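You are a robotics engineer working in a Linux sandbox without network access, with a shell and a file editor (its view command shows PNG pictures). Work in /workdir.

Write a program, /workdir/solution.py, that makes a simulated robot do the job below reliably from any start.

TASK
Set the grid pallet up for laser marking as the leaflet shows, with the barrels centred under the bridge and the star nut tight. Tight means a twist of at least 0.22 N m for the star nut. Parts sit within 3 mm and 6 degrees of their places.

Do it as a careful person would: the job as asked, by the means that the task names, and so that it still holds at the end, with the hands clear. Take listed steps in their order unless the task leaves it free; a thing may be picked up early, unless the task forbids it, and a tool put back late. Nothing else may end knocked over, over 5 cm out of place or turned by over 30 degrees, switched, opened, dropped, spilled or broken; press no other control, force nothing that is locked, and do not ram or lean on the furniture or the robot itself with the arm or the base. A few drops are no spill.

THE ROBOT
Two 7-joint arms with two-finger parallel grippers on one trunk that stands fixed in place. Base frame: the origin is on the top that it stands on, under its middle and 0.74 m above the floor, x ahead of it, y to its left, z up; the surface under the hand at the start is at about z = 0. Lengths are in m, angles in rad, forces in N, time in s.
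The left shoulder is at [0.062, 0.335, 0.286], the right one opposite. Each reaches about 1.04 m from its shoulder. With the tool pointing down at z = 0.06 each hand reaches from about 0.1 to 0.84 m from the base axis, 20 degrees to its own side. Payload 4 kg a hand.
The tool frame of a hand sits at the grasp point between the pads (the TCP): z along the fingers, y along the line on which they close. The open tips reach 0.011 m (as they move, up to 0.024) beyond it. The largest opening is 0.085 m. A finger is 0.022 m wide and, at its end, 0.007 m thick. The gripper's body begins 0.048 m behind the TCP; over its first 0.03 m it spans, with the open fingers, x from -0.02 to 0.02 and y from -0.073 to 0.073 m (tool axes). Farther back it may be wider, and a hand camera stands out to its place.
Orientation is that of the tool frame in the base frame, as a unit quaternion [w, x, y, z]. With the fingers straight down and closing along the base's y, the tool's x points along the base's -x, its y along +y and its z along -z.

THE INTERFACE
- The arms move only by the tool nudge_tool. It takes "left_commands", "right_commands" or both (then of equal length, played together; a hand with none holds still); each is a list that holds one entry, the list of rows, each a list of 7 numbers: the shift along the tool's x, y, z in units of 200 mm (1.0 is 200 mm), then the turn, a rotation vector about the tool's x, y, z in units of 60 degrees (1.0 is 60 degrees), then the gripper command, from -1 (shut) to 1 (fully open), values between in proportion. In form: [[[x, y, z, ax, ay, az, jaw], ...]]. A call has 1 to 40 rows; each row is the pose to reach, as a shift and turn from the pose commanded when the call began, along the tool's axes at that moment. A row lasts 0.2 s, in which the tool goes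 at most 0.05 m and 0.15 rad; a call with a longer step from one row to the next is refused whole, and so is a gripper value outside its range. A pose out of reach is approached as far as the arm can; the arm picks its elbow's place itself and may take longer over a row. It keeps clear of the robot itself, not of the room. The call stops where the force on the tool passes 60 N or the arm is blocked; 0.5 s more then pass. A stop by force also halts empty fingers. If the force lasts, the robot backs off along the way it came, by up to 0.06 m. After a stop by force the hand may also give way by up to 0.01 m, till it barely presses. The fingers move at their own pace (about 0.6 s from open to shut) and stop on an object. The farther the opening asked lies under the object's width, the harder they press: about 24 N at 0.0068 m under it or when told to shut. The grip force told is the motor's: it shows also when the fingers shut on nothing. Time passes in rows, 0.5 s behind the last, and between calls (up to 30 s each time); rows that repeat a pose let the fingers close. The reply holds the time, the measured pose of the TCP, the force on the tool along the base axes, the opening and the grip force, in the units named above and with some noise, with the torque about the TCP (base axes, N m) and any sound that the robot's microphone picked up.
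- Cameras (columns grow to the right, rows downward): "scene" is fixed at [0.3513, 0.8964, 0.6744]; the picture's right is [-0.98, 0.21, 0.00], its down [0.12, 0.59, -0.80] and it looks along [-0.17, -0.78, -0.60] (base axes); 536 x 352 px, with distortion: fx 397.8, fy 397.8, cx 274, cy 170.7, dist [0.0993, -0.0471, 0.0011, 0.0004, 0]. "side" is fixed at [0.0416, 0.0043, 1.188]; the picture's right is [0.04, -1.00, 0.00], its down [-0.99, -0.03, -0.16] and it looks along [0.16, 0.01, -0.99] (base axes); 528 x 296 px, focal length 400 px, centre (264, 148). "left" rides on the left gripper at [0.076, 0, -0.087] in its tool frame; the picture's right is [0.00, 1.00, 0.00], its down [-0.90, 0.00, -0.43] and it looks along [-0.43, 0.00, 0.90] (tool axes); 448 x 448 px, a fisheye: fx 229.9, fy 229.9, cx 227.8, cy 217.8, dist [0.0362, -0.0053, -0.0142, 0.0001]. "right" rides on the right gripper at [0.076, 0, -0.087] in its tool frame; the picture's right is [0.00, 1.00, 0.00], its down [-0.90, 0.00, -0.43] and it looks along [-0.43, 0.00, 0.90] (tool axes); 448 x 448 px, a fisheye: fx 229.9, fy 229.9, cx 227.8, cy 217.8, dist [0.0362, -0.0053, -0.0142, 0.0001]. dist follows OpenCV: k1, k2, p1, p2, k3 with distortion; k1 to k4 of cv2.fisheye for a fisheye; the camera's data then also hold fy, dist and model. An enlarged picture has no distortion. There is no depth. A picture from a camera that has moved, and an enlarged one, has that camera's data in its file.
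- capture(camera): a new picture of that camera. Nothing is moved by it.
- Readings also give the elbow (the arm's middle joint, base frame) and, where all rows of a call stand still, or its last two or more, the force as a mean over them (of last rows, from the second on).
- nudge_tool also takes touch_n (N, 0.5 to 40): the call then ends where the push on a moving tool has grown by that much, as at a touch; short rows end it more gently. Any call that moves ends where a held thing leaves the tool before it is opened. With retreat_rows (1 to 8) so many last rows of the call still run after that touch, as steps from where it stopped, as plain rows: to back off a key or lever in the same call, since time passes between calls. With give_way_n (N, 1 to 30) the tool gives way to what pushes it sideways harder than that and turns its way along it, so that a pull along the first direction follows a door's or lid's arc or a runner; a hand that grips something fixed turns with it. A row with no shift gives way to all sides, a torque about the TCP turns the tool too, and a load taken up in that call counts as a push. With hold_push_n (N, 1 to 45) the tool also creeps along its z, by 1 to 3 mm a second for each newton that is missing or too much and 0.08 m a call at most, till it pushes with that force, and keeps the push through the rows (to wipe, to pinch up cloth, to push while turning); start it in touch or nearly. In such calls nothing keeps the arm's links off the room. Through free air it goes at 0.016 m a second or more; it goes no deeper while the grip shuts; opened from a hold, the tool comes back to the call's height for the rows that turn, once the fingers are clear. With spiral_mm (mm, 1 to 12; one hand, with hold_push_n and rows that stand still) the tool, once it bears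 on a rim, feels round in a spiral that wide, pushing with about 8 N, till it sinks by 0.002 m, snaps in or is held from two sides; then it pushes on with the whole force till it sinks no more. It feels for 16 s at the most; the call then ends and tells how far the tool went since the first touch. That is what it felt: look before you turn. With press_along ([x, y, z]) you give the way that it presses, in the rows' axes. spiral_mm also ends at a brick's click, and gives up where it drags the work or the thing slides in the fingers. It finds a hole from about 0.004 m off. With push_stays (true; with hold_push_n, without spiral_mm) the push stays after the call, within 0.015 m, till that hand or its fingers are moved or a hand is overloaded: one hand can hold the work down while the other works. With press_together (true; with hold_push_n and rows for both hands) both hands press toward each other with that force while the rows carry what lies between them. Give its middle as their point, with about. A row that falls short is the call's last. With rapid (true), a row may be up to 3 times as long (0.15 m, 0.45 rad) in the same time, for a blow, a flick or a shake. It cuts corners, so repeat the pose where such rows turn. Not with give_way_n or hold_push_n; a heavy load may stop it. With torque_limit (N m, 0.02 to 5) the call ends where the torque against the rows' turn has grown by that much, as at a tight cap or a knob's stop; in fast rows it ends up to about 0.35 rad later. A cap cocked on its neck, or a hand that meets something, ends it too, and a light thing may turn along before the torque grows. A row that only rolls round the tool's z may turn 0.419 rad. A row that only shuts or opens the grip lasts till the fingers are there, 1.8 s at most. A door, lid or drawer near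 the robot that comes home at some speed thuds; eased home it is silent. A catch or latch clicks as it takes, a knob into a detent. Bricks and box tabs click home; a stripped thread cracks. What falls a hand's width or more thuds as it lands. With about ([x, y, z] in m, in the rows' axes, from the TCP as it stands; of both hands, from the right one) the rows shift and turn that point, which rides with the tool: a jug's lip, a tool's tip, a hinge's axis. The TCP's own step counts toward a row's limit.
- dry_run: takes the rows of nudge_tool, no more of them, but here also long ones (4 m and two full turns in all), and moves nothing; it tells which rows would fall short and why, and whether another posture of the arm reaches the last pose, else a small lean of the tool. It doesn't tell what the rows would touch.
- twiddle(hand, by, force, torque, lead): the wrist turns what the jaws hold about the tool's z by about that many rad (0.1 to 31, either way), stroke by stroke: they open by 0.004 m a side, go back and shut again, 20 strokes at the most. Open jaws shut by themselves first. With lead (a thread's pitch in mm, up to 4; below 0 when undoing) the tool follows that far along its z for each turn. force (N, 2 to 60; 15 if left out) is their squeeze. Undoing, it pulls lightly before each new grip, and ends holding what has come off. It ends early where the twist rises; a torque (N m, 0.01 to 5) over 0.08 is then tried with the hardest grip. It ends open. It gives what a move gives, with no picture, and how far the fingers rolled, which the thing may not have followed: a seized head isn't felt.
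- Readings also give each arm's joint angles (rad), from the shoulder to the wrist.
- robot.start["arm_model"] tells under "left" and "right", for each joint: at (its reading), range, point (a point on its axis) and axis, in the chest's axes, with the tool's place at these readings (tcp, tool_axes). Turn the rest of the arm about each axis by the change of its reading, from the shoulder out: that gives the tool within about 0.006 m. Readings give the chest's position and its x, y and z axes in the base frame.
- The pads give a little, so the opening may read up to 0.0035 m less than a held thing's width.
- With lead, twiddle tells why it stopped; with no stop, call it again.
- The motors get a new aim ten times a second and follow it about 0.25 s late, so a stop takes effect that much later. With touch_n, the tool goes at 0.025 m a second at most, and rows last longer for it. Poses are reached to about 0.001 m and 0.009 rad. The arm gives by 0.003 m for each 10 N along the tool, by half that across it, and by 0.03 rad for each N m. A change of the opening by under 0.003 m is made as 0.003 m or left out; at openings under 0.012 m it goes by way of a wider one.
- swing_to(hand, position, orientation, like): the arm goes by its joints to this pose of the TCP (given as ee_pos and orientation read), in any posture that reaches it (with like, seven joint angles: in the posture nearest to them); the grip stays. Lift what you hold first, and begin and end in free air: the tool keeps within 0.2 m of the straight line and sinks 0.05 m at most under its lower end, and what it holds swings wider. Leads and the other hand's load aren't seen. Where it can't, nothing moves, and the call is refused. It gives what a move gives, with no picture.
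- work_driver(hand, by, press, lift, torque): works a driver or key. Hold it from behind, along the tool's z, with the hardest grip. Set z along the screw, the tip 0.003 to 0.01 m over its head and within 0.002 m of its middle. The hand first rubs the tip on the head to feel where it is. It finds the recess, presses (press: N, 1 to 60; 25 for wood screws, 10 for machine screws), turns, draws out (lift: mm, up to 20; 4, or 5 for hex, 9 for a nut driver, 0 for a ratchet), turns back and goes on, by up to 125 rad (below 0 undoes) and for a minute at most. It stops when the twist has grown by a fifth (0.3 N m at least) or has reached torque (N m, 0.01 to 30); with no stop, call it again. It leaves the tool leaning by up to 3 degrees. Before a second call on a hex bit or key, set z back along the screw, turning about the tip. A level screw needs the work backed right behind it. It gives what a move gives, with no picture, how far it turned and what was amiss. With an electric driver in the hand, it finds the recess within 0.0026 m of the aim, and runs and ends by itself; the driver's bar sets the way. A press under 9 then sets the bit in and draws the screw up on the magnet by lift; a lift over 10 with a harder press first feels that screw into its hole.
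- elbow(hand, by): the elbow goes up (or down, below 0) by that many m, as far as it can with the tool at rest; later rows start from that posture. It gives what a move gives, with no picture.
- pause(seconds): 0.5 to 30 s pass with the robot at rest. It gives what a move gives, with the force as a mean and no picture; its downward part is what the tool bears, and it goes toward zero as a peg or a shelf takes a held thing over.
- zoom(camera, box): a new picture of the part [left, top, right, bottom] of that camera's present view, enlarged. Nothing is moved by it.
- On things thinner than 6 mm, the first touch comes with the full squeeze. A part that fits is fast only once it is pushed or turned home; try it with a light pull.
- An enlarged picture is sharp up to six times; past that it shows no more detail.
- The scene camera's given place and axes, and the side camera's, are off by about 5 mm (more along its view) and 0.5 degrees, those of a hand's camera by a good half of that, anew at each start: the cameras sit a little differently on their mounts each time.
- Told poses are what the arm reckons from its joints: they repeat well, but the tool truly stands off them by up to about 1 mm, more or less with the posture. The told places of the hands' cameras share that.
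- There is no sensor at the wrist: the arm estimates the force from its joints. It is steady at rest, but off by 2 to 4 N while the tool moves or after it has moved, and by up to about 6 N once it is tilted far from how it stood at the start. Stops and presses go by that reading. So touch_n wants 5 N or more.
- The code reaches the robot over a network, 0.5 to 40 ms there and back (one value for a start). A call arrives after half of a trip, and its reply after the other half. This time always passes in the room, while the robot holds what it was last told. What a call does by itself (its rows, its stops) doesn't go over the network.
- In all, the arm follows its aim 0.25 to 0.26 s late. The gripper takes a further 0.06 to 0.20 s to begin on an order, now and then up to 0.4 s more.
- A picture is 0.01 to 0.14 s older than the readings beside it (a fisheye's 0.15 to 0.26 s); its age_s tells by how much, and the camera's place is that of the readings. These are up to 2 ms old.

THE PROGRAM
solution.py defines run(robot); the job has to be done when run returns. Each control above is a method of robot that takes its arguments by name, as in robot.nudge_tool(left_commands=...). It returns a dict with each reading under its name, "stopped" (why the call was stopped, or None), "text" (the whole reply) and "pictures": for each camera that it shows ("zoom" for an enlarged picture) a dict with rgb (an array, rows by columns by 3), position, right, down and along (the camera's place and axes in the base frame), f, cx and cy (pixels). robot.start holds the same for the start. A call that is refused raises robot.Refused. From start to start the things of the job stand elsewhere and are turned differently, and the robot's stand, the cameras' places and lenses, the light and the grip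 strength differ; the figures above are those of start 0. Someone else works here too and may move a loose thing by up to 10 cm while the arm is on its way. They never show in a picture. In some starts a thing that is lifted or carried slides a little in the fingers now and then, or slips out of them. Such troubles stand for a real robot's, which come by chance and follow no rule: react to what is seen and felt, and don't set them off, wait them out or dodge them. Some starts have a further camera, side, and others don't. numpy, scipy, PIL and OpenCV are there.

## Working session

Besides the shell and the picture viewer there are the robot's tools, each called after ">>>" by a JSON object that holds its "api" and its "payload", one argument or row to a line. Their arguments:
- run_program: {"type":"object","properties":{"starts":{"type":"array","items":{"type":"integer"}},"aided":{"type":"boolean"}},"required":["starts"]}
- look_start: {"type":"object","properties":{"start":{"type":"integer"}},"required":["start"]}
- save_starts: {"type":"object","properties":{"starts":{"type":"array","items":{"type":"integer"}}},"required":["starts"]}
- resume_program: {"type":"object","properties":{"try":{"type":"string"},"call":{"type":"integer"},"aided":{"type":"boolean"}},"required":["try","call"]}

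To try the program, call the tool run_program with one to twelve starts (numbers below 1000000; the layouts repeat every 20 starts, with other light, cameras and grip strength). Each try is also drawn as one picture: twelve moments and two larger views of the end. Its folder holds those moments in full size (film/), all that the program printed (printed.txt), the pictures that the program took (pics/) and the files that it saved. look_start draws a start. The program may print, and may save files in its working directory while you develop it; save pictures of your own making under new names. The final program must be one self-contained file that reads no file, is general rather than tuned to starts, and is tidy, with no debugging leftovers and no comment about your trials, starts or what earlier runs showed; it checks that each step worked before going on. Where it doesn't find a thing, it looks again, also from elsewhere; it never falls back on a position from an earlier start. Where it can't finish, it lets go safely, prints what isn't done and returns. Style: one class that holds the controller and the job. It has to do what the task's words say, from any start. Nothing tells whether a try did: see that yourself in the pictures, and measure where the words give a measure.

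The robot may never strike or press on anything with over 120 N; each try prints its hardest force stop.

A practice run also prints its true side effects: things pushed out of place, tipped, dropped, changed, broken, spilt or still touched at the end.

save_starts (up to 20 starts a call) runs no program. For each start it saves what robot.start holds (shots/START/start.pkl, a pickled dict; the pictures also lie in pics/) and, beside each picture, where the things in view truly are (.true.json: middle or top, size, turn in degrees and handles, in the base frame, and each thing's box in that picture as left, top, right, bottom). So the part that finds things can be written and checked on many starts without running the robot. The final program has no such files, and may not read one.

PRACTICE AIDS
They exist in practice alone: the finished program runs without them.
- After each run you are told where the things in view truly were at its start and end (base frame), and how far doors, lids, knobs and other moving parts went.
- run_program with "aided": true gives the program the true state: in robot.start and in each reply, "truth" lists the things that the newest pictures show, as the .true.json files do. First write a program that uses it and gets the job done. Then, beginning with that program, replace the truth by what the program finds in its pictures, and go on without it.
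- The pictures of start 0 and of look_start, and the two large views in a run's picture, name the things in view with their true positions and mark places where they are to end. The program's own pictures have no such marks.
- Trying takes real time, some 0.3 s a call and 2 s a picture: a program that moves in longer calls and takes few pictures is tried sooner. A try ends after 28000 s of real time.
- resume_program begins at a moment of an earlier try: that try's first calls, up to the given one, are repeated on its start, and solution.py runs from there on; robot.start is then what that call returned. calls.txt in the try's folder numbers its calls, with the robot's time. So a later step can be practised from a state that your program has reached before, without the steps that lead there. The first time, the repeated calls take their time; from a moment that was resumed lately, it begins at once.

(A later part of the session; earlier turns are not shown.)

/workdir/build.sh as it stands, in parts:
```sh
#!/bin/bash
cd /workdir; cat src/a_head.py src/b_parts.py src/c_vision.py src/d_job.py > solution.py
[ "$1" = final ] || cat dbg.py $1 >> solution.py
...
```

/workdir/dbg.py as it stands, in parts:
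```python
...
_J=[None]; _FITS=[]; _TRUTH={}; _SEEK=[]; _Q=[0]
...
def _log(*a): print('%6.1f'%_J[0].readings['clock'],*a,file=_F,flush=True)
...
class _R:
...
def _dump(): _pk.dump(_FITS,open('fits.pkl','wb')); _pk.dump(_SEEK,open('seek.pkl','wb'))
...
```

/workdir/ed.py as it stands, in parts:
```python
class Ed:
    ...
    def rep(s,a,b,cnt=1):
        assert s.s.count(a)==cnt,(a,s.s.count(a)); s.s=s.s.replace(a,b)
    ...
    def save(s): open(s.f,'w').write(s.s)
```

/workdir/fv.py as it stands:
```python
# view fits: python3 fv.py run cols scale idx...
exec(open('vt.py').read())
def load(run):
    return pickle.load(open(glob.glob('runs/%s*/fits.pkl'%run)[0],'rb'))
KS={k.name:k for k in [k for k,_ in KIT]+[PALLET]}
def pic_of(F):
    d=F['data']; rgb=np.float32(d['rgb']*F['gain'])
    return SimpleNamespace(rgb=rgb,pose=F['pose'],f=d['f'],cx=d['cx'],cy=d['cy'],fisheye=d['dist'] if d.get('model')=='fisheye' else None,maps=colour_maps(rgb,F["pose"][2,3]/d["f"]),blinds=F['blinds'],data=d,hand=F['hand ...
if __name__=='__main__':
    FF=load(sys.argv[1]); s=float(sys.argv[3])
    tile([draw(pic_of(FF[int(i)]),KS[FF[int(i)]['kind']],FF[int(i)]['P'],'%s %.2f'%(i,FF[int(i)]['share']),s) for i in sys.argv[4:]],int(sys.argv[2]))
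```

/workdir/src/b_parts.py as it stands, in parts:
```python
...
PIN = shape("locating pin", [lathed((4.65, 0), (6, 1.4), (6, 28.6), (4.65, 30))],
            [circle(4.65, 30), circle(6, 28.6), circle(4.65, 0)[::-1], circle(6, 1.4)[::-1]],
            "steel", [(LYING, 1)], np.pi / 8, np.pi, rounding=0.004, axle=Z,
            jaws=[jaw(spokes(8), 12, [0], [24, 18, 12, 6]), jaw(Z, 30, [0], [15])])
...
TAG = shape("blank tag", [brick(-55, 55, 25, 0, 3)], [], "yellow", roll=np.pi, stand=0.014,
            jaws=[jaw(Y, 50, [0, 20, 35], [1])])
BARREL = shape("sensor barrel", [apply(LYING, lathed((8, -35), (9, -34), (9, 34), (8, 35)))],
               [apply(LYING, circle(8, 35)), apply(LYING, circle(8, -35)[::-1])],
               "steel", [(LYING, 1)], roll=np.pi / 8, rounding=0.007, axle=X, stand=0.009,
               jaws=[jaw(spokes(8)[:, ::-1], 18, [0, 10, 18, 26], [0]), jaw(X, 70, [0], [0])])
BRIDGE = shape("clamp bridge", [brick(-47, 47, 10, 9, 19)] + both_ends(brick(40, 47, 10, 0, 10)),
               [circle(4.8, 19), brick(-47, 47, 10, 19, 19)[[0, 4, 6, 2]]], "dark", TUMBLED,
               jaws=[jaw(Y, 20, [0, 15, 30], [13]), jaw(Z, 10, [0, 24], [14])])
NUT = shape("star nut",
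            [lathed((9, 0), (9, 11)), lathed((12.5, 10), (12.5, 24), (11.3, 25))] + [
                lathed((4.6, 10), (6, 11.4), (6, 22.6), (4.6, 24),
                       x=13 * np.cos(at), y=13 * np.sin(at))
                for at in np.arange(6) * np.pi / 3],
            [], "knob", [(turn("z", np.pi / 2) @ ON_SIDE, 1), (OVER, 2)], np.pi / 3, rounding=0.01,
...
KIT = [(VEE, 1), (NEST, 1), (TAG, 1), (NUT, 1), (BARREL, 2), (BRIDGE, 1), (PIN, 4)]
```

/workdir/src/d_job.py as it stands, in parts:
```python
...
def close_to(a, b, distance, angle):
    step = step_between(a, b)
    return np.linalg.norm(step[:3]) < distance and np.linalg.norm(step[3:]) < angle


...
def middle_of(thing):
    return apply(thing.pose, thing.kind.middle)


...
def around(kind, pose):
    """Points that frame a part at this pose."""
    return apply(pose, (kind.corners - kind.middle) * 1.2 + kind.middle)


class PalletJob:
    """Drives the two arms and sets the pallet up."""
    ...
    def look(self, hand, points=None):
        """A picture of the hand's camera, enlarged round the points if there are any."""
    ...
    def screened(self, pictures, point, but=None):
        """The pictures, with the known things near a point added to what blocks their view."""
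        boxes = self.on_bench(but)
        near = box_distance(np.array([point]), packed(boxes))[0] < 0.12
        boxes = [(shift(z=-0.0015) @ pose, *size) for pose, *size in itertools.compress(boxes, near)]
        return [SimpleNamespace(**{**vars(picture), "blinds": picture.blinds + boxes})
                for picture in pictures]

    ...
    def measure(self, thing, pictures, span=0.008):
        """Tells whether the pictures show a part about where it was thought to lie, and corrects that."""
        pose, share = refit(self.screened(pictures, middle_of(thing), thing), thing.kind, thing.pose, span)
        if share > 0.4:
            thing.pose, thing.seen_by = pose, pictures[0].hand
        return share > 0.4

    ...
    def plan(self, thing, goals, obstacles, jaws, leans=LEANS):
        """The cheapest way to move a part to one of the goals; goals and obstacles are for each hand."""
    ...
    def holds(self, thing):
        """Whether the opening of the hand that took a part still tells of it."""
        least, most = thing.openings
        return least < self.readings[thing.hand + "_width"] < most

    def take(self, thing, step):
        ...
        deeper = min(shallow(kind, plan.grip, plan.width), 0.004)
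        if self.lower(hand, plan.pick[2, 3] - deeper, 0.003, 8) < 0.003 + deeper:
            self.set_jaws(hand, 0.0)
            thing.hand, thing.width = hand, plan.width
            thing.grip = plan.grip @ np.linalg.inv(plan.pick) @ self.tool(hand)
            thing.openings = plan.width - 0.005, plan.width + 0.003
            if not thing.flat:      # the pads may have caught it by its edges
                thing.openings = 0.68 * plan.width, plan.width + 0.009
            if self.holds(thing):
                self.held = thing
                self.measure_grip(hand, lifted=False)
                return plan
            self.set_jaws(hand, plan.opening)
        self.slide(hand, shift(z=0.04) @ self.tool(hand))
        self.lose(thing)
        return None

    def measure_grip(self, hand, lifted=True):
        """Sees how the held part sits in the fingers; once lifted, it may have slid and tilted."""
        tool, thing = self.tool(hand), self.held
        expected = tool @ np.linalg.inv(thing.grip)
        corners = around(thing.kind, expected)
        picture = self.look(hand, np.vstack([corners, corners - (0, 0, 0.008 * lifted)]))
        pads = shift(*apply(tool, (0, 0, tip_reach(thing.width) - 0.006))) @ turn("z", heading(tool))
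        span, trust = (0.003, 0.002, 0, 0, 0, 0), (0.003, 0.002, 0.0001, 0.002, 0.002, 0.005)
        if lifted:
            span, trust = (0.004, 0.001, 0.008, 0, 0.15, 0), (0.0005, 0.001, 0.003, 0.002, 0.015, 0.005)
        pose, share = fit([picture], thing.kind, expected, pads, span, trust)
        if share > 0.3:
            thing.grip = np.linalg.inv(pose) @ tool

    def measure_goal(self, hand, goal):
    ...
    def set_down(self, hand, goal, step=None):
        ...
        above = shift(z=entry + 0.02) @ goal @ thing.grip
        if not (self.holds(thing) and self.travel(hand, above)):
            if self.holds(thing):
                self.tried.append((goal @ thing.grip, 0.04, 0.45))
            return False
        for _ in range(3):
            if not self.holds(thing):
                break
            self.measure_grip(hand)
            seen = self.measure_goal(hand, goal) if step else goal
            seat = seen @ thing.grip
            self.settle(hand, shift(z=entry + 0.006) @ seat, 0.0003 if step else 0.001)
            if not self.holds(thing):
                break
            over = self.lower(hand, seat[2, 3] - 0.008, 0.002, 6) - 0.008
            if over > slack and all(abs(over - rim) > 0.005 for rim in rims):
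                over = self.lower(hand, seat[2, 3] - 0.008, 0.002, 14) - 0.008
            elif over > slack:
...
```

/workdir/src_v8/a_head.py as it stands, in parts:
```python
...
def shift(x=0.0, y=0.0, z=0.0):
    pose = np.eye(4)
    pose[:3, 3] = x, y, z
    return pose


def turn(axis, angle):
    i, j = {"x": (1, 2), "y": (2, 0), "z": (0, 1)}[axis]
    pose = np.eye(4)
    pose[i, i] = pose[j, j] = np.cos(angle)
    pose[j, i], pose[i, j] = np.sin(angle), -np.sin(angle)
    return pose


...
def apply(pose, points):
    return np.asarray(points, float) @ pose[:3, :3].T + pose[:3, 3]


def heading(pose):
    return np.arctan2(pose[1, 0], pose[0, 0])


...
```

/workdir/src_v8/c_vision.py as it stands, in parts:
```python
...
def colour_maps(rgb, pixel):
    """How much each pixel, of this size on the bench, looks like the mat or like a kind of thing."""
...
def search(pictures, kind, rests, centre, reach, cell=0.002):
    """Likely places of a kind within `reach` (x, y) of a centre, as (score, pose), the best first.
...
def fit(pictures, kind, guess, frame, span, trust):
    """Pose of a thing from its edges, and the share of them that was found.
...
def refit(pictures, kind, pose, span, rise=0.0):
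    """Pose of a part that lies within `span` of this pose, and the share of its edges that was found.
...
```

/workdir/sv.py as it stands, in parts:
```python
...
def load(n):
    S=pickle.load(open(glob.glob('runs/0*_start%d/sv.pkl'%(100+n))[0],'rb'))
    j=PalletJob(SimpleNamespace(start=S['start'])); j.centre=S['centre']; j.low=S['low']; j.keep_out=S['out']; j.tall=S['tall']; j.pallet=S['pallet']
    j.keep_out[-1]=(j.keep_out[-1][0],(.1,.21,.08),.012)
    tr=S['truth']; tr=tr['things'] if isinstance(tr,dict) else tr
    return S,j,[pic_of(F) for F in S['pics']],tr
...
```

View /tmp/v.png

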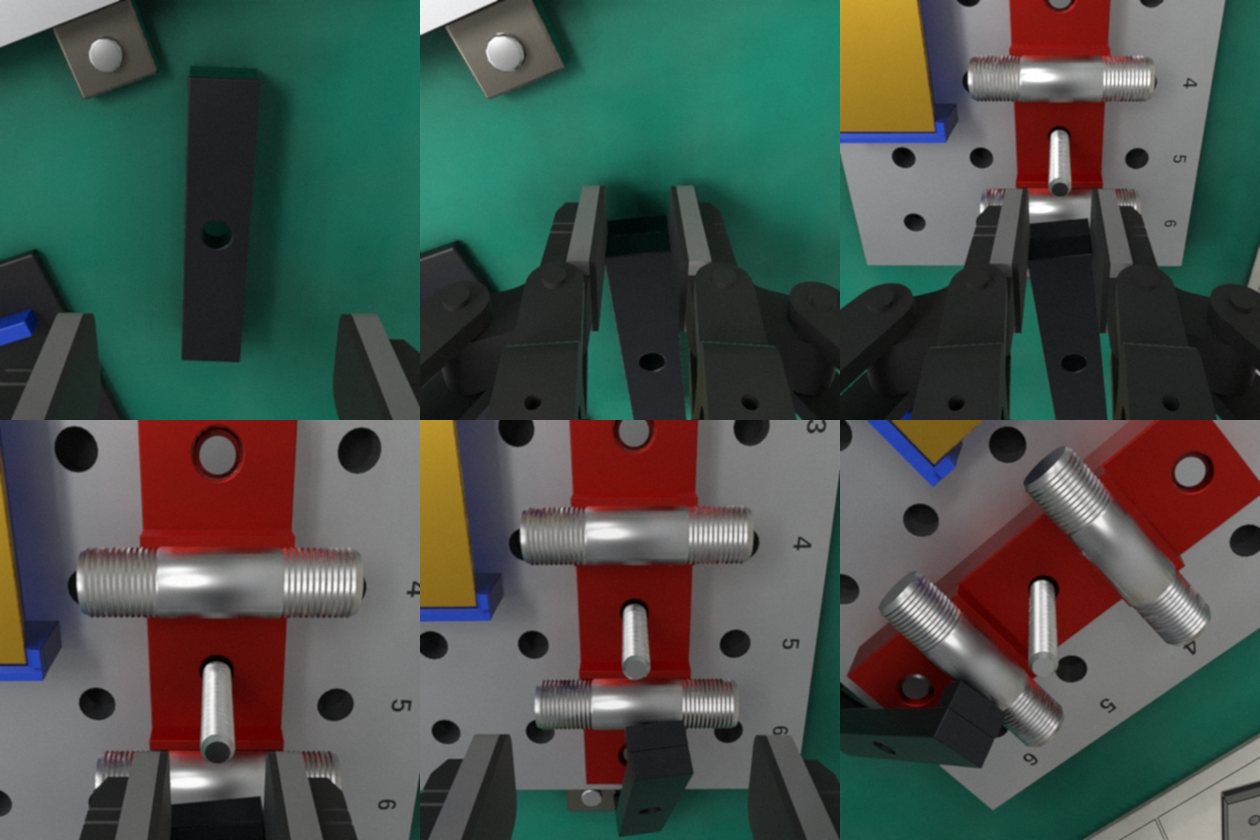

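```bash
cd /workdir; cat > gs.py <<'E'
import glob,re,sys,collections
import numpy as np
D=collections.defaultdict(list); L2=collections.defaultdict(list)
for f in sorted(glob.glob('runs/03[3-9]*/log.txt')+glob.glob('runs/029*/log.txt')):
    L=open(f).read().split('\n')
    for i,l in enumerate(L):
        if ' jaws 0.0 ' in l and i+1<len(L) and 'fit#' in L[i+1]:
            m=re.search(r'fit#(\d+) (.*?)  ?share (\S+) step (\[.*?\])',L[i+1])
            k=m[2].strip(); 
            nxt=[x for x in L[i+2:i+16] if 'fit#' in x and k in x][:1]
            s2=float(re.search(r'share (\S+)',nxt[0])[1]) if nxt else -1
            D[k].append((float(m[3]),s2,f.split('/')[1],m[1],m[4]))
for k,v in D.items():
    v.sort(); s=np.array([x[0] for x in v])
    print(k,len(v),np.percentile(s,[0,1,5,25,50,100]).round(2))
    for x in v[:7]: print('    ',x)
E
python3 gs.py
```

```text
ng pin 408 [0.13 0.43 0.5  0.56 0.59 0.74]
     (0.13, 0.73, '037_start258', '153', '[-3.  -0.7  0.  -0.   0.3  2.4]')
     (0.32, 0.58, '036_start152', '219', '[-0.8 -1.9 -0.  -0.  -0.1 -0.9]')
     (0.34, 0.43, '029_start227', '30', '[-1.2 -0.6  0.   1.2 -0.  -0.1]')
     (0.39, 0.48, '035_start144', '55', '[ 0.1  0.3  0.   0.  -0.1  2.6]')
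     (0.43, 0.53, '029_start232', '19', '[-0.2 -0.6 -0.   0.8 -0.1  0.2]')
     (0.45, 0.43, '037_start253', '24', '[ 0.4  0.4 -0.  -1.2  0.   0.1]')
     (0.45, 0.52, '036_start148', '85', '[ 0.2 -1.4  0.  -0.  -0.6  3.3]')
block 126 [0.48 0.58 0.66 0.8  0.82 0.89]
     (0.48, 0.63, '034_start156', '58', '[-0.3  2.4  0.  -0.1  0.  -2.1]')
     (0.57, 0.58, '036_start148', '229', '[-0.7 -0.4 -0.   0.2  0.7 -0.1]')
     (0.61, 0.57, '035_start144', '126', '[-0.2 -0.4 -0.1 -0.2 -0.2  2.3]')
     (0.63, 0.64, '034_start140', '48', '[-0.4 -1.1 -0.   0.2  0.1  1.4]')
     (0.63, 0.65, '037_start260', '29', '[-0.7 -0.4 -0.   0.1  0.1 -0.1]')
     (0.64, 0.64, '038_start272', '44', '[-1.3 -0.5 -0.   0.   0.2 -0.5]')
     (0.65, 0.65, '039_start280', '29', '[-1.  -1.1 -0.  -0.   0.3 -0.7]')
e nest 109 [0.23 0.28 0.46 0.58 0.61 0.7 ]
     (0.23, -1, '034_start150', '130', '[-0.  -2.1  0.  -0.  -0.   1. ]')
     (0.28, -1, '034_start150', '79', '[ 0.1 -0.5  0.   0.  -0.2  3.7]')
     (0.3, 0.34, '036_start152', '302', '[-2.  -1.1  0.   0.  -0.2 -4. ]')
     (0.38, 0.39, '035_start150', '220', '[-0.4  0.4  0.  -0.  -0.1  1.3]')
     (0.41, 0.72, '036_start149', '60', '[ 0.   0.3  0.  -0.1  0.1 -5.3]')
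     (0.46, 0.71, '035_start144', '146', '[ 1.8  0.6  0.   0.   0.2 -2. ]')
     (0.47, 0.71, '033_start249', '48', '[2.1 0.  0.  0.5 0.3 2. ]')
nk tag 103 [0.59 0.71 0.77 0.84 0.87 0.96]
     (0.59, 0.87, '038_start274', '49', '[-0.3 -0.2  0.1  0.   1.3  1.7]')
     (0.71, 0.86, '038_start263', '66', '[ 0.5  0.3  0.1 -0.1 -0.6  2.9]')
     (0.71, 0.94, '035_start146', '195', '[ 0.1 -0.8 -0.  -0.  -0.2 -4.5]')
     (0.74, 0.92, '034_start159', '54', '[-0.6 -0.   0.   0.2  0.2  1.7]')
     (0.76, 0.92, '037_start259', '39', '[-0.4 -0.2  0.1  0.   1.1  6. ]')
     (0.77, 0.93, '039_start279', '54', '[-0.2 -0.5  0.  -0.2 -0.4  2.3]')
     (0.77, 0.94, '036_start152', '337', '[-1.2 -0.4 -0.  -0.2 -2.9  1.8]')
barrel 197 [0.26 0.5  0.63 0.69 0.72 0.85]
     (0.26, 0.31, '034_start159', '193', '[ 1.3 -0.5 -0.  -0.1 -0.1  3.5]')
     (0.43, 0.61, '034_start159', '154', '[-2.9  0.3 -0.   0.  -0.1 -1.5]')
     (0.5, 0.77, '036_start149', '98', '[ 0.1 -0.3  0.   0.   0.1  6.7]')
     (0.51, -1, '034_start158', '314', '[-0.4 -1.1  0.  -0.   0.2 -0.7]')
     (0.54, 0.74, '034_start158', '333', '[ 0.2 -0.7  0.  -0.   0.4 -5.1]')
     (0.59, -1, '036_start149', '75', '[-0.1 -0.1 -0.   0.   0.2 -0.6]')
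     (0.59, 0.77, '034_start156', '124', '[ 0.2 -0.6 -0.  -0.   0.5  0.1]')
bridge 109 [0.21 0.37 0.61 0.74 0.77 0.87]
     (0.21, 0.37, '039_start292', '66', '[-4.  -1.3  0.   0.   0.   0.2]')
     (0.37, -1, '034_start153', '152', '[-0.   0.8  0.  -0.  -0.1 13.5]')
     (0.42, 0.69, '039_start292', '89', '[-2.7 -0.1  0.   0.3  0.7 -0.4]')
     (0.53, 0.76, '036_start154', '126', '[-1.5 -1.3  0.   0.1 -0.6 10.3]')
     (0.58, 0.75, '033_start249', '80', '[-0.2 -0.5  0.  -0.2  0.3  4.8]')
     (0.6, 0.8, '038_start269', '80', '[ 0.3 -0.9  0.1 -0.1  0.1 -7.4]')
     (0.63, 0.71, '036_start149', '116', '[ 0.1  0.2  0.1 -0.1  0.1  2.2]')
ar nut 113 [0.1  0.14 0.4  0.54 0.57 0.71]
     (0.1, 0.11, '036_start145', '181', '[ 0.6  2.3 -0.  -0.1 -0.  -0.5]')
     (0.12, 0.14, '035_start141', '243', '[ 3.2 -0.8 -0.  -0.1 -0.1 -0.6]')
     (0.3, 0.35, '035_start141', '264', '[-0.6 -1.5 -0.  -0.3  0.  -1.5]')
     (0.35, 0.42, '036_start154', '162', '[ 0.2 -0.4 -0.   0.4 -0.2  2.9]')
     (0.36, 0.49, '037_start252', '85', '[-1.4 -0.3  0.   0.2 -0.3  0.8]')
     (0.38, 0.55, '034_start156', '177', '[-1.   0.5  0.   0.3 -0.1  1. ]')
     (0.41, 0.54, '035_start144', '272', '[-2.3 -0.2 -0.  -0.6 -0.  -1.7]')
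```

```bash
cd /workdir; grep -n "fit#15[0-6] \|SLIP\|LOST" runs/037_start258/log.txt | cut -c1-170 | head -20; python3 - <<'E'
import pickle, numpy as np
from PIL import Image
F=pickle.load(open('runs/037_start258/fits.pkl','rb'))
ims=[Image.fromarray(F[i]['data']['rgb']).resize((420,420)) for i in (152,153,154)]
W=Image.new('RGB',(1260,420))
for k,im in enumerate(ims): W.paste(im,(420*(k%3),420*(k//3)))
W.save('/tmp/v.png')
E
cat x_move.py
```

```text
63: 173.3 SLIP locating pin tool [425.3 -14.5 133.4]
64: 174.2 LOST locating pin at [ 389.9 -100.1   23. ]
302: 722.6    fit#150 ng pin  share 0.06 step [-0.1 -0.  -0.  -0.2 -0.1  0. ] [428.9  21.1  22.9] yaw -0.0 tilt 0.1
303: 722.6    fit#151 ng pin x3 share 0.11 step [-0.5  0.1 -0.1 -2.3 -0.5 -0.1] [429.   21.2  22.9] yaw -0.0 tilt 0.1
307: 741.1    fit#152 ng pin  share 0.35 step [-0.2 -0.5  0.  -0.  -0.   2.6] [416.7  20.9  26. ] yaw -12.6 tilt 90.0
313: 750.3    fit#153 ng pin  share 0.13 step [-3.  -0.7  0.  -0.   0.3  2.4] [420.  22.  26.] yaw -3.1 tilt 90.0
316: 756.9    fit#154 ng pin  share 0.73 step [ -0.6  -0.1   0.3   0.3 -29.9   0.2] [200.7  84.7  40.7] yaw -180.0 tilt 1.7
321: 764.7    fit#155 ng pin  share 0.73 step [-0.2 -0.   0.  -0.1  0.4 -0. ] [199.8  84.   15. ] yaw 180.0 tilt 0.0
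324: 769.5    fit#156 ng pin  share 0.64 step [ 0.3 -0.1  0.1  0.1 -0.2  0. ] [200.1  83.8  15.1] yaw -180.0 tilt 0.0

def run(robot):
    j=PalletJob(_R(robot)); _J[0]=j
    rng=np.random.default_rng(int(robot.start['pictures']['left']['rgb'].sum()))
    done=set(); t0=PalletJob.take
    def take(s,thing,step):
        if id(step) not in done and rng.random()<.55:
            rest=[t for t in s.things if t is not thing]; allt=s.things; s.things=rest
            for _ in range(50):
                r=rng.uniform(.008,.1); a=rng.uniform(0,6.28); m=middle_of(thing)
                P=shift(r*np.cos(a),r*np.sin(a))@shift(*m)@turn('z',rng.uniform(-.5,.5))@shift(*-m)@thing.pose
                if box_distance(apply(P,thing.kind.corners),packed(s.tall+s.keep_out[:3]+[b for b in s.on_bench() if b[1][2]>.003])).min()>.005:
                    thing.pose=P; _log('INJECT',thing.kind.name,'moved %.0f'%(r*1e3)); break
            s.things=allt
        done.add(id(step)); return t0(s,thing,step)
    PalletJob.take=take
    try: j.run()
    except Exception:
        import traceback; traceback.print_exc(file=_sys.stdout)
    _dump()
```

View /tmp/v.png

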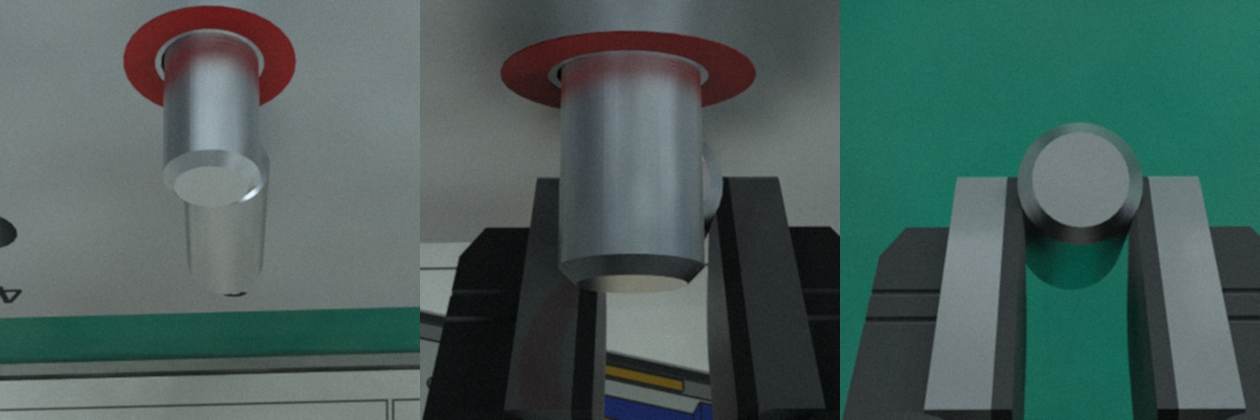

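```bash
cd /workdir; cat rf.py | head -40; cat ld.py | head -30
```

```text
# refit: python3 rf.py run idx...
exec(open('fv.py').read().split("if __name__")[0])
FF=load(sys.argv[1]); ims=[]
for i in sys.argv[2:]:
    F=FF[int(i)]; p=pic_of(F); k=KS[F['kind']]
    for span,trust in (((.004,.001,.004,0,.1,0),(.01,.002,.01,.002,.2,.005)),(F['span'],F['trust'])):
        P,sh=fit(p,k,F['guess'],F['frame'],span,trust)
        t=min([t for t in F['truth'] if t['name']==k.name],key=lambda t:np.linalg.norm(apply(P,k.middle)-t['centre']))
        print(i,k.name[-6:],'%.2f'%sh,step_between(F['frame'],P@np.linalg.inv(F['guess'])@F['frame'])*1e3,(apply(P,k.middle)-t['centre'])*1e3)
    ims.append(draw(p,k,P,i))
tile(ims,4)
exec(open('vt.py').read())
import json
def ldpic(f,width=0.085,tall=True):
    d=json.load(open(f.replace('.png','.json'))); d=d.get('camera',d) if isinstance(d.get('camera'),dict) else d
    d['rgb']=np.array(Image.open(f).convert('RGB'))
    T=np.eye(4); T[:3]=np.c_[d['right'],d['down'],d['along'],d['position']]
    C=np.eye(4); C[:3]=np.c_[[0,1,0],[-.902,0,-.432],[-.432,0,.902],[.076,0,-.087]]
    d['tool']=T@np.linalg.inv(C); d['hand']='left' if 'left' in f else 'right'; d['width']=width
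    p=mk(d)
    if tall: p.blinds+=[rod((0,0,0),(0,0,.05),.05),rod((0,0,.09),(-.16,0,.73),.025),(shift(-.012,0,.085),(.088,.03,.01),0.)]+[rod((.062,y,0),(.062,y,.286),.052) for y in (.335,-.335)]
    return p
```

```bash
cd /workdir; cat > og.py <<'E'
import glob,re,pickle,collections,sys
exec(open('src/a_head.py').read()+open('src/b_parts.py').read()+open('src/c_vision.py').read())
KS={k.name:k for k,_ in KIT}
def pic(F,aim):
    d=F['data']; rgb=np.float32(d['rgb']*F['gain'])
    return SimpleNamespace(rgb=rgb,maps=colour_maps(rgb,np.linalg.norm(aim-F['pose'][:3,3])/d['f']),f=d['f'],cx=d['cx'],cy=d['cy'],fisheye=None,pose=F['pose'],blinds=F['blinds'])
R=collections.defaultdict(list)
for d in sorted(glob.glob('runs/039*'))[:8]:
    FF=pickle.load(open(d+'/fits.pkl','rb')); L=open(d+'/log.txt').read().split('\n')
    for i,l in enumerate(L):
        if ' jaws 0.0 ' in l and 'fit#' in L[i+1]:
            F=FF[int(re.search(r'fit#(\d+)',L[i+1])[1])]; k=KS[F['kind']]
            if k in(PIN,NUT): continue
            p=pic(F,F['P'][:3,3])
            for s in (0,.006,-.006,.012,-.012,.025,-.025,.04,-.04):
                g=F['P']@shift(s)
                R[k.name,abs(s)].append(fit([p],k,g,F['frame'],F['span'],F['trust'])[1])
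for k,v in R.items(): print(k,np.percentile(v,[0,50,100]).round(2))
E
time python3 og.py
```

```text
('vee block', 0) [0.64 0.8  0.85]
('vee block', 0.006) [0.6  0.8  0.85]
('vee block', 0.012) [0.33 0.39 0.46]
('vee block', 0.025) [0.31 0.35 0.4 ]
('vee block', 0.04) [0.28 0.37 0.42]
('plate nest', 0) [0.55 0.59 0.67]
('plate nest', 0.006) [0.15 0.55 0.67]
('plate nest', 0.012) [0.1  0.14 0.2 ]
('plate nest', 0.025) [0.08 0.13 0.22]
('plate nest', 0.04) [0.03 0.13 0.21]
('blank tag', 0) [0.78 0.85 0.9 ]
('blank tag', 0.006) [0.45 0.85 0.9 ]
('blank tag', 0.012) [0.38 0.47 0.64]
('blank tag', 0.025) [0.44 0.52 0.62]
('blank tag', 0.04) [0.4  0.49 0.57]
('sensor barrel', 0) [0.66 0.72 0.77]
('sensor barrel', 0.006) [0.33 0.39 0.77]
('sensor barrel', 0.012) [0.29 0.32 0.38]
('sensor barrel', 0.025) [0.28 0.34 0.4 ]
('sensor barrel', 0.04) [0.28 0.32 0.38]
('clamp bridge', 0) [0.71 0.77 0.84]
('clamp bridge', 0.006) [0.52 0.6  0.84]
('clamp bridge', 0.012) [0.46 0.51 0.56]
('clamp bridge', 0.025) [0.36 0.47 0.57]
('clamp bridge', 0.04) [0.36 0.47 0.56]
real	0m34.628s
user	0m34.465s
sys	0m0.275s
```

```bash
cd /workdir; cat > og2.py <<'E'
import glob,re,pickle,collections,sys,time
from multiprocessing import Pool
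exec(open('src/a_head.py').read()+open('src/b_parts.py').read()+open('src/c_vision.py').read())
KS={k.name:k for k,_ in KIT}
def pic(F,aim):
    d=F['data']; rgb=np.float32(d['rgb']*F['gain'])
    return SimpleNamespace(rgb=rgb,maps=colour_maps(rgb,np.linalg.norm(aim-F['pose'][:3,3])/d['f']),f=d['f'],cx=d['cx'],cy=d['cy'],fisheye=d['dist'] if d.get('model')=='fisheye' else None,pose=F['pose'],blinds=F['blinds'])
def lw(pictures,kind,pose):
    frame = shift(*apply(pose, kind.middle)) @ turn("z", heading(pose))
    return fit(pictures, kind, pose, frame, (kind.half[0]*np.hypot(*pose[:2,0]), 0.002, 0, 0, 0, 0),
                (0.05, 0.002, 0.0002, 0.002, 0.002, 0.02))
def work(d):
    cv2.setNumThreads(1)
    out=[]
    FF=pickle.load(open(d+'/fits.pkl','rb'))
    for i,F in enumerate(FF):
        if 'span' not in F or F['kind'] not in KS or len(F['all'])>1: continue
        sp=tuple(np.round(F['span'][:3],4))
        t={(0.003,0.002,0):'grip',(0.004,0.001,0.008):'lift',(0.008,0.008,0):'hover',(0.004,0.004,0):'after'}.get(sp)
        if not t: continue
        k=KS[F['kind']]; p=pic(F,F['P'][:3,3])
        t0=time.process_time(); P,sh=lw([p],k,F['P']); t0=time.process_time()-t0
        out.append((k.name,t,0,F['share'],sh,np.linalg.norm(P[:3,3]-F['P'][:3,3]),d,i,t0))
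        if k in(PIN,NUT) or t in('lift','after') or F['share']<.55: continue
        for s in (.012,-.012,.025,-.025,.04,-.04):
            P0,s0=fit([p],k,F['P']@shift(s),shift(*(F['P'][:3,0]*s))@F['frame'],F['span'],F['trust'])
            P,sh=lw([p],k,P0)
            out.append((k.name,t,abs(s),s0,sh,np.linalg.norm(P[:3,3]-F['P'][:3,3]),d,i,0))
    return out
if __name__=='__main__':
    R=sum(Pool(6).map(work,sorted(glob.glob('runs/039*')+glob.glob('runs/038*'))),[])
    pickle.dump(R,open('/tmp/og2.pkl','wb'))
    G=collections.defaultdict(list)
    for r in R: G[r[:3]].append(r)
    for k,v in sorted(G.items()):
        a=np.array([r[3:6] for r in v]); g=a[:,1]-a[:,0]
        if k[2]==0: print(k,len(v),'gain',np.percentile(g,[50,95,100]).round(2),'cpu %.1f'%np.mean([r[8] for r in v]),[(r[6][5:],r[7],round(r[3],2),round(r[4],2),round(r[5]*1e3)) for r in v if r[4]>r[3]+.08])
        else: print('    ',k,len(v),'s0',np.percentile(a[:,0],[0,50,100]).round(2),'fixed %.2f'%np.mean((g>.1)&(a[:,2]<.002)),'passed wrong %.2f'%np.mean((g<=.1)&(a[:,0]>.4)&(a[:,2]>.002)))
E
nproc; time OMP_NUM_THREADS=1 python3 og2.py
```

```text
2
('blank tag', 'after', 0) 24 gain [0.   0.02 0.03] cpu 0.1 []
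('blank tag', 'grip', 0) 25 gain [0.02 0.05 0.05] cpu 0.0 []
     ('blank tag', 'grip', 0.012) 50 s0 [0.29 0.48 0.68] fixed 1.00 passed wrong 0.00
     ('blank tag', 'grip', 0.025) 50 s0 [0.32 0.54 0.64] fixed 1.00 passed wrong 0.00
     ('blank tag', 'grip', 0.04) 50 s0 [0.3 0.5 0.6] fixed 1.00 passed wrong 0.00
('blank tag', 'hover', 0) 27 gain [0.02 0.05 0.06] cpu 0.0 []
     ('blank tag', 'hover', 0.012) 52 s0 [0.38 0.5  0.93] fixed 0.92 passed wrong 0.00
     ('blank tag', 'hover', 0.025) 52 s0 [0.37 0.49 0.64] fixed 1.00 passed wrong 0.00
     ('blank tag', 'hover', 0.04) 52 s0 [0.37 0.49 0.64] fixed 1.00 passed wrong 0.00
('blank tag', 'lift', 0) 24 gain [0.   0.   0.01] cpu 0.0 []
('clamp bridge', 'after', 0) 30 gain [0.01 0.02 0.06] cpu 0.2 []
('clamp bridge', 'grip', 0) 32 gain [0.   0.02 0.03] cpu 0.1 []
     ('clamp bridge', 'grip', 0.012) 60 s0 [0.36 0.51 0.63] fixed 1.00 passed wrong 0.00
     ('clamp bridge', 'grip', 0.025) 60 s0 [0.25 0.47 0.62] fixed 0.87 passed wrong 0.12
     ('clamp bridge', 'grip', 0.04) 60 s0 [0.25 0.48 0.58] fixed 1.00 passed wrong 0.00
('clamp bridge', 'hover', 0) 34 gain [0.   0.01 0.02] cpu 0.1 []
     ('clamp bridge', 'hover', 0.012) 68 s0 [0.44 0.7  0.89] fixed 0.75 passed wrong 0.03
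     ('clamp bridge', 'hover', 0.025) 68 s0 [0.36 0.58 0.66] fixed 0.72 passed wrong 0.25
     ('clamp bridge', 'hover', 0.04) 68 s0 [0.3  0.56 0.66] fixed 0.84 passed wrong 0.10
('clamp bridge', 'lift', 0) 30 gain [0.   0.03 0.06] cpu 0.1 []
('locating pin', 'after', 0) 97 gain [0.   0.   0.01] cpu 0.1 []
('locating pin', 'grip', 0) 101 gain [0.   0.03 0.06] cpu 0.1 []
('locating pin', 'hover', 0) 101 gain [0.   0.01 0.02] cpu 0.1 []
('locating pin', 'lift', 0) 97 gain [0.   0.01 0.03] cpu 0.1 []
('plate nest', 'after', 0) 25 gain [0.   0.02 0.09] cpu 0.3 [('038_start267', 37, np.float64(0.63), np.float64(0.72), 3)]
('plate nest', 'grip', 0) 26 gain [0.01 0.02 0.03] cpu 0.2 []
     ('plate nest', 'grip', 0.012) 48 s0 [0.08 0.14 0.25] fixed 1.00 passed wrong 0.00
     ('plate nest', 'grip', 0.025) 48 s0 [0.05 0.14 0.27] fixed 1.00 passed wrong 0.00
     ('plate nest', 'grip', 0.04) 48 s0 [0.03 0.13 0.31] fixed 0.98 passed wrong 0.00
('plate nest', 'hover', 0) 29 gain [0.   0.06 0.09] cpu 0.2 [('038_start273', 33, np.float64(0.59), np.float64(0.67), 1), ('039_start281', 33, np.float64(0.59), np.float64(0.68), 1)]
     ('plate nest', 'hover', 0.012) 58 s0 [0.26 0.71 0.77] fixed 0.14 passed wrong 0.00
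     ('plate nest', 'hover', 0.025) 58 s0 [0.14 0.26 0.77] fixed 0.91 passed wrong 0.00
     ('plate nest', 'hover', 0.04) 58 s0 [0.11 0.16 0.32] fixed 1.00 passed wrong 0.00
('plate nest', 'lift', 0) 25 gain [0.   0.01 0.01] cpu 0.2 []
('sensor barrel', 'after', 0) 52 gain [0.   0.01 0.01] cpu 0.1 []
('sensor barrel', 'grip', 0) 52 gain [0.   0.04 0.05] cpu 0.1 []
     ('sensor barrel', 'grip', 0.012) 104 s0 [0.28 0.35 0.68] fixed 0.99 passed wrong 0.00
     ('sensor barrel', 'grip', 0.025) 104 s0 [0.27 0.36 0.65] fixed 0.98 passed wrong 0.02
     ('sensor barrel', 'grip', 0.04) 104 s0 [0.28 0.33 0.46] fixed 0.65 passed wrong 0.02
('sensor barrel', 'hover', 0) 52 gain [0.   0.01 0.02] cpu 0.1 []
     ('sensor barrel', 'hover', 0.012) 104 s0 [0.45 0.51 0.67] fixed 0.99 passed wrong 0.01
     ('sensor barrel', 'hover', 0.025) 104 s0 [0.38 0.48 0.66] fixed 0.90 passed wrong 0.09
     ('sensor barrel', 'hover', 0.04) 104 s0 [0.31 0.42 0.59] fixed 0.86 passed wrong 0.09
('sensor barrel', 'lift', 0) 52 gain [0.   0.01 0.01] cpu 0.1 []
('star nut', 'after', 0) 3 gain [0. 0. 0.] cpu 0.2 []
('star nut', 'grip', 0) 27 gain [0.01 0.03 0.03] cpu 0.2 []
('star nut', 'hover', 0) 27 gain [0.   0.   0.01] cpu 0.2 []
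('star nut', 'lift', 0) 27 gain [-0.    0.01  0.03] cpu 0.2 []
('vee block', 'after', 0) 27 gain [0.   0.01 0.02] cpu 0.2 []
('vee block', 'grip', 0) 28 gain [0.   0.01 0.02] cpu 0.1 []
     ('vee block', 'grip', 0.012) 56 s0 [0.33 0.39 0.54] fixed 0.96 passed wrong 0.00
     ('vee block', 'grip', 0.025) 56 s0 [0.29 0.35 0.43] fixed 0.96 passed wrong 0.00
     ('vee block', 'grip', 0.04) 56 s0 [0.28 0.37 0.42] fixed 0.98 passed wrong 0.00
('vee block', 'hover', 0) 31 gain [0.01 0.01 0.02] cpu 0.2 []
     ('vee block', 'hover', 0.012) 62 s0 [0.6  0.83 0.88] fixed 0.02 passed wrong 0.00
     ('vee block', 'hover', 0.025) 62 s0 [0.45 0.49 0.54] fixed 1.00 passed wrong 0.00
     ('vee block', 'hover', 0.04) 62 s0 [0.37 0.43 0.53] fixed 1.00 passed wrong 0.00
('vee block', 'lift', 0) 27 gain [0.   0.01 0.03] cpu 0.1 []
real	5m54.575s
user	11m15.701s
sys	0m7.058s
```

```bash
cd /workdir; cat > og3.py <<'E'
exec(open('og2.py').read().split('def work')[0])
def lw(pictures,kind,pose,y,yaw):
    frame = shift(*apply(pose, kind.middle)) @ turn("z", heading(pose))
    return fit(pictures, kind, pose, frame, (kind.half[0]*np.hypot(*pose[:2,0]), y, 0, 0, 0, yaw),
                (0.05, 0.004, 0.0002, 0.002, 0.002, 0.05))
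V=[(.002,0),(.004,0),(.004,.04),(.006,.06)]
def work(d):
    cv2.setNumThreads(1); out=[]
    for i,F in enumerate(pickle.load(open(d+'/fits.pkl','rb'))):
        if 'span' not in F or F['kind'] not in(BRIDGE.name,BARREL.name) or len(F['all'])>1: continue
        t={(0.003,0.002,0):'grip',(0.008,0.008,0):'hover'}.get(tuple(np.round(F['span'][:3],4)))
        if not t or F['share']<.55: continue
        k=KS[F['kind']]; p=pic(F,F['P'][:3,3])
        for s in (0,.025,-.025,.04,-.04):
            P0,s0=fit([p],k,F['P']@shift(s),shift(*(F['P'][:3,0]*s))@F['frame'],F['span'],F['trust'])
            for v in V:
                P,sh=lw([p],k,P0,*v); e=np.linalg.norm(P[:3,3]-F['P'][:3,3])
                out.append(((k.name,t,s!=0,v),s0,sh,e))
    return out
if __name__=='__main__':
    G=collections.defaultdict(list)
    for r in sum(Pool(2).map(work,sorted(glob.glob('runs/039*'))),[]): G[r[0]].append(r[1:])
    for k,v in sorted(G.items()):
        a=np.array(v); g=a[:,1]-a[:,0]; sh=np.where(g>.1,a[:,1],a[:,0])
        print(k,len(v),'maxgain %.2f'%g.max(),'fixed %.2f'%np.mean((g>.1)&(a[:,2]<.002)),'passed wrong %.2f'%np.mean((sh>.4)&((a[:,2]>.002)|(g<=.1))))
E
time OMP_NUM_THREADS=1 python3 og3.py
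```

```text
('clamp bridge', 'grip', False, (0.002, 0)) 14 maxgain 0.00 fixed 0.00 passed wrong 1.00
('clamp bridge', 'grip', False, (0.004, 0)) 14 maxgain 0.00 fixed 0.00 passed wrong 1.00
('clamp bridge', 'grip', False, (0.004, 0.04)) 14 maxgain 0.00 fixed 0.00 passed wrong 1.00
('clamp bridge', 'grip', False, (0.006, 0.06)) 14 maxgain 0.00 fixed 0.00 passed wrong 1.00
('clamp bridge', 'grip', True, (0.002, 0)) 56 maxgain 0.43 fixed 0.95 passed wrong 0.05
('clamp bridge', 'grip', True, (0.004, 0)) 56 maxgain 0.43 fixed 0.95 passed wrong 0.05
('clamp bridge', 'grip', True, (0.004, 0.04)) 56 maxgain 0.43 fixed 0.95 passed wrong 0.05
('clamp bridge', 'grip', True, (0.006, 0.06)) 56 maxgain 0.43 fixed 0.95 passed wrong 0.05
('clamp bridge', 'hover', False, (0.002, 0)) 18 maxgain 0.01 fixed 0.00 passed wrong 1.00
('clamp bridge', 'hover', False, (0.004, 0)) 18 maxgain 0.01 fixed 0.00 passed wrong 1.00
('clamp bridge', 'hover', False, (0.004, 0.04)) 18 maxgain 0.01 fixed 0.00 passed wrong 1.00
('clamp bridge', 'hover', False, (0.006, 0.06)) 18 maxgain 0.01 fixed 0.00 passed wrong 1.00
('clamp bridge', 'hover', True, (0.002, 0)) 72 maxgain 0.35 fixed 0.82 passed wrong 0.17
('clamp bridge', 'hover', True, (0.004, 0)) 72 maxgain 0.35 fixed 0.82 passed wrong 0.17
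('clamp bridge', 'hover', True, (0.004, 0.04)) 72 maxgain 0.35 fixed 0.82 passed wrong 0.17
('clamp bridge', 'hover', True, (0.006, 0.06)) 72 maxgain 0.35 fixed 0.82 passed wrong 0.17
('sensor barrel', 'grip', False, (0.002, 0)) 24 maxgain 0.01 fixed 0.00 passed wrong 1.00
('sensor barrel', 'grip', False, (0.004, 0)) 24 maxgain 0.01 fixed 0.00 passed wrong 1.00
('sensor barrel', 'grip', False, (0.004, 0.04)) 24 maxgain 0.01 fixed 0.00 passed wrong 1.00
('sensor barrel', 'grip', False, (0.006, 0.06)) 24 maxgain 0.01 fixed 0.00 passed wrong 1.00
('sensor barrel', 'grip', True, (0.002, 0)) 96 maxgain 0.47 fixed 0.89 passed wrong 0.02
('sensor barrel', 'grip', True, (0.004, 0)) 96 maxgain 0.47 fixed 0.89 passed wrong 0.02
('sensor barrel', 'grip', True, (0.004, 0.04)) 96 maxgain 0.47 fixed 0.89 passed wrong 0.02
('sensor barrel', 'grip', True, (0.006, 0.06)) 96 maxgain 0.47 fixed 0.89 passed wrong 0.02
('sensor barrel', 'hover', False, (0.002, 0)) 24 maxgain 0.01 fixed 0.00 passed wrong 1.00
('sensor barrel', 'hover', False, (0.004, 0)) 24 maxgain 0.01 fixed 0.00 passed wrong 1.00
('sensor barrel', 'hover', False, (0.004, 0.04)) 24 maxgain 0.04 fixed 0.00 passed wrong 1.00
('sensor barrel', 'hover', False, (0.006, 0.06)) 24 maxgain 0.04 fixed 0.00 passed wrong 1.00
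('sensor barrel', 'hover', True, (0.002, 0)) 96 maxgain 0.49 fixed 0.92 passed wrong 0.08
('sensor barrel', 'hover', True, (0.004, 0)) 96 maxgain 0.49 fixed 0.92 passed wrong 0.08
('sensor barrel', 'hover', True, (0.004, 0.04)) 96 maxgain 0.49 fixed 0.91 passed wrong 0.09
('sensor barrel', 'hover', True, (0.006, 0.06)) 96 maxgain 0.49 fixed 0.91 passed wrong 0.09
real	1m57.034s
user	3m31.969s
sys	0m5.956s
```

```bash
cd /workdir; cp -r src src_v9; python3 - <<'E'
from ed import Ed
e=Ed('src/c_vision.py')
e.s=e.s.rstrip('\n')+'''


def lengthwise(pictures, kind, pose, share):
    """This fit, or a clearly better one farther along the part, whose long sides match in either."""
    frame = shift(*apply(pose, kind.middle)) @ turn("z", heading(pose))
    other = fit(pictures, kind, pose, frame, (1.2 * kind.half[0] * np.hypot(*pose[:2, 0]), 0.002, 0, 0, 0, 0),
                (0.05, 0.002, 0.0002, 0.002, 0.002, 0.02))
    return other if other[1] > share + 0.1 else (pose, share)
'''
e.save()
e=Ed('src/d_job.py')
e.rep('''        pose, share = refit(self.screened(pictures, middle_of(thing), thing), thing.kind, thing.pose, span)
''','''        pictures = self.screened(pictures, middle_of(thing), thing)
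        pose, share = lengthwise(pictures, thing.kind, *refit(pictures, thing.kind, thing.pose, span))
''')
e.rep('''            if self.holds(thing):
                self.held = thing
                self.measure_grip(hand, lifted=False)
                return plan
''','''            if (self.holds(thing) and (self.measure_grip(thing, lifted=False) or sure)
                    and close_to(thing.grip, plan.grip, 0.01, 0.3)):
                self.held = thing
                return plan
''')
e.rep('''    def measure_grip(self, hand, lifted=True):
        """Sees how the held part sits in the fingers; once lifted, it may have slid and tilted."""
        tool, thing = self.tool(hand), self.held
''','''    def measure_grip(self, thing, lifted=True):
        """Tells whether a part is seen in the fingers, and notes how; lifted, it may slide and tilt."""
        tool = self.tool(thing.hand)
''')
e.rep('''        picture = self.look(hand, np.vstack([corners, corners - (0, 0, 0.008 * lifted)]))
''','''        pictures = [self.look(thing.hand, np.vstack([corners, corners - (0, 0, 0.008 * lifted)]))]
''')
e.rep('''        pose, share = fit([picture], thing.kind, expected, pads, span, trust)
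        if share > 0.3:
            thing.grip = np.linalg.inv(pose) @ tool
''','''        pose, share = lengthwise(pictures, thing.kind, *fit(pictures, thing.kind, expected, pads, span, trust))
        if share > 0.3:
            thing.grip = np.linalg.inv(pose) @ tool
        return share > 0.3
''')
e.rep('''            self.measure_grip(hand)
''','''            self.measure_grip(thing)
''')
e.save()
E
awk 'length>110{print FILENAME": "$0}' src/*.py
cat > x_along.py <<'E'

def run(robot):
    j=PalletJob(_R(robot)); _J[0]=j
    rng=np.random.default_rng(int(robot.start['pictures']['left']['rgb'].sum()))
    done=set(); t0=PalletJob.take; n0=PalletJob.next_move; s0=PalletJob.settle; S={}
    def off(thing):
        r=rng.uniform(.01,1.0*thing.kind.half[0])*rng.choice([-1,1])
        if thing.kind is TAG or thing.kind is BARREL: r=np.clip(r,-.025,.025)
        return r,shift(*(r*thing.pose[:3,0]+rng.normal(0,.001)*thing.pose[:3,1]))
    def take(s,thing,step):
        S.clear()
        if id(step) not in done and thing.kind not in (PIN,NUT):
            if rng.random()<.5:
                r,D=off(thing); thing.pose=D@thing.pose; _log('INJECT',thing.kind.name,'early %.0f'%(r*1e3))
            else: S['late']=thing
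        done.add(id(step)); r=t0(s,thing,step); S.clear(); return r
    def nm(s,thing,step):
        S['plan']=n0(s,thing,step); return S['plan']
    def settle(s,hand,goal,*a):
        if 'late' in S:
            thing=S.pop('late'); r,D=off(thing); thing.pose=D@thing.pose; S['plan'].pick=D@S['plan'].pick; goal=D@goal
            _log('INJECT',thing.kind.name,'late %.0f'%(r*1e3))
        return s0(s,hand,goal,*a)
    PalletJob.take=take; PalletJob.next_move=nm; PalletJob.settle=settle
    try: j.run()
    except Exception:
        import traceback; traceback.print_exc(file=_sys.stdout)
    _dump()
E
```

```text
src/d_job.py:         pose, share = lengthwise(pictures, thing.kind, *fit(pictures, thing.kind, expected, pads, span, trust))
```

```bash
cd /workdir; python3 - <<'E'
from ed import Ed
e=Ed('src/d_job.py')
e.rep('''        tool = self.tool(thing.hand)
        expected = tool @ np.linalg.inv(thing.grip)
        corners = around(thing.kind, expected)
''','''        tool, kind = self.tool(thing.hand), thing.kind
        expected = tool @ np.linalg.inv(thing.grip)
        corners = around(kind, expected)
''')
e.rep('lengthwise(pictures, thing.kind, *fit(pictures, thing.kind, expected','lengthwise(pictures, kind, *fit(pictures, kind, expected')
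e.save()
e=Ed('src/c_vision.py')
e.rep('''    other = fit(pictures, kind, pose, frame, (1.2 * kind.half[0] * np.hypot(*pose[:2, 0]), 0.002, 0, 0, 0, 0),
                (0.05, 0.002, 0.0002, 0.002, 0.002, 0.02))
''','''    span = 1.2 * kind.half[0] * np.hypot(*pose[:2, 0]), 0.002, 0, 0, 0, 0
    other = fit(pictures, kind, pose, frame, span, (0.05, 0.002, 0.0002, 0.002, 0.002, 0.02))
''')
e.save()
E
awk 'length>110{print FILENAME": "$0}' src/*.py; ./build.sh x_along.py
```

```text
1631 solution.py
```

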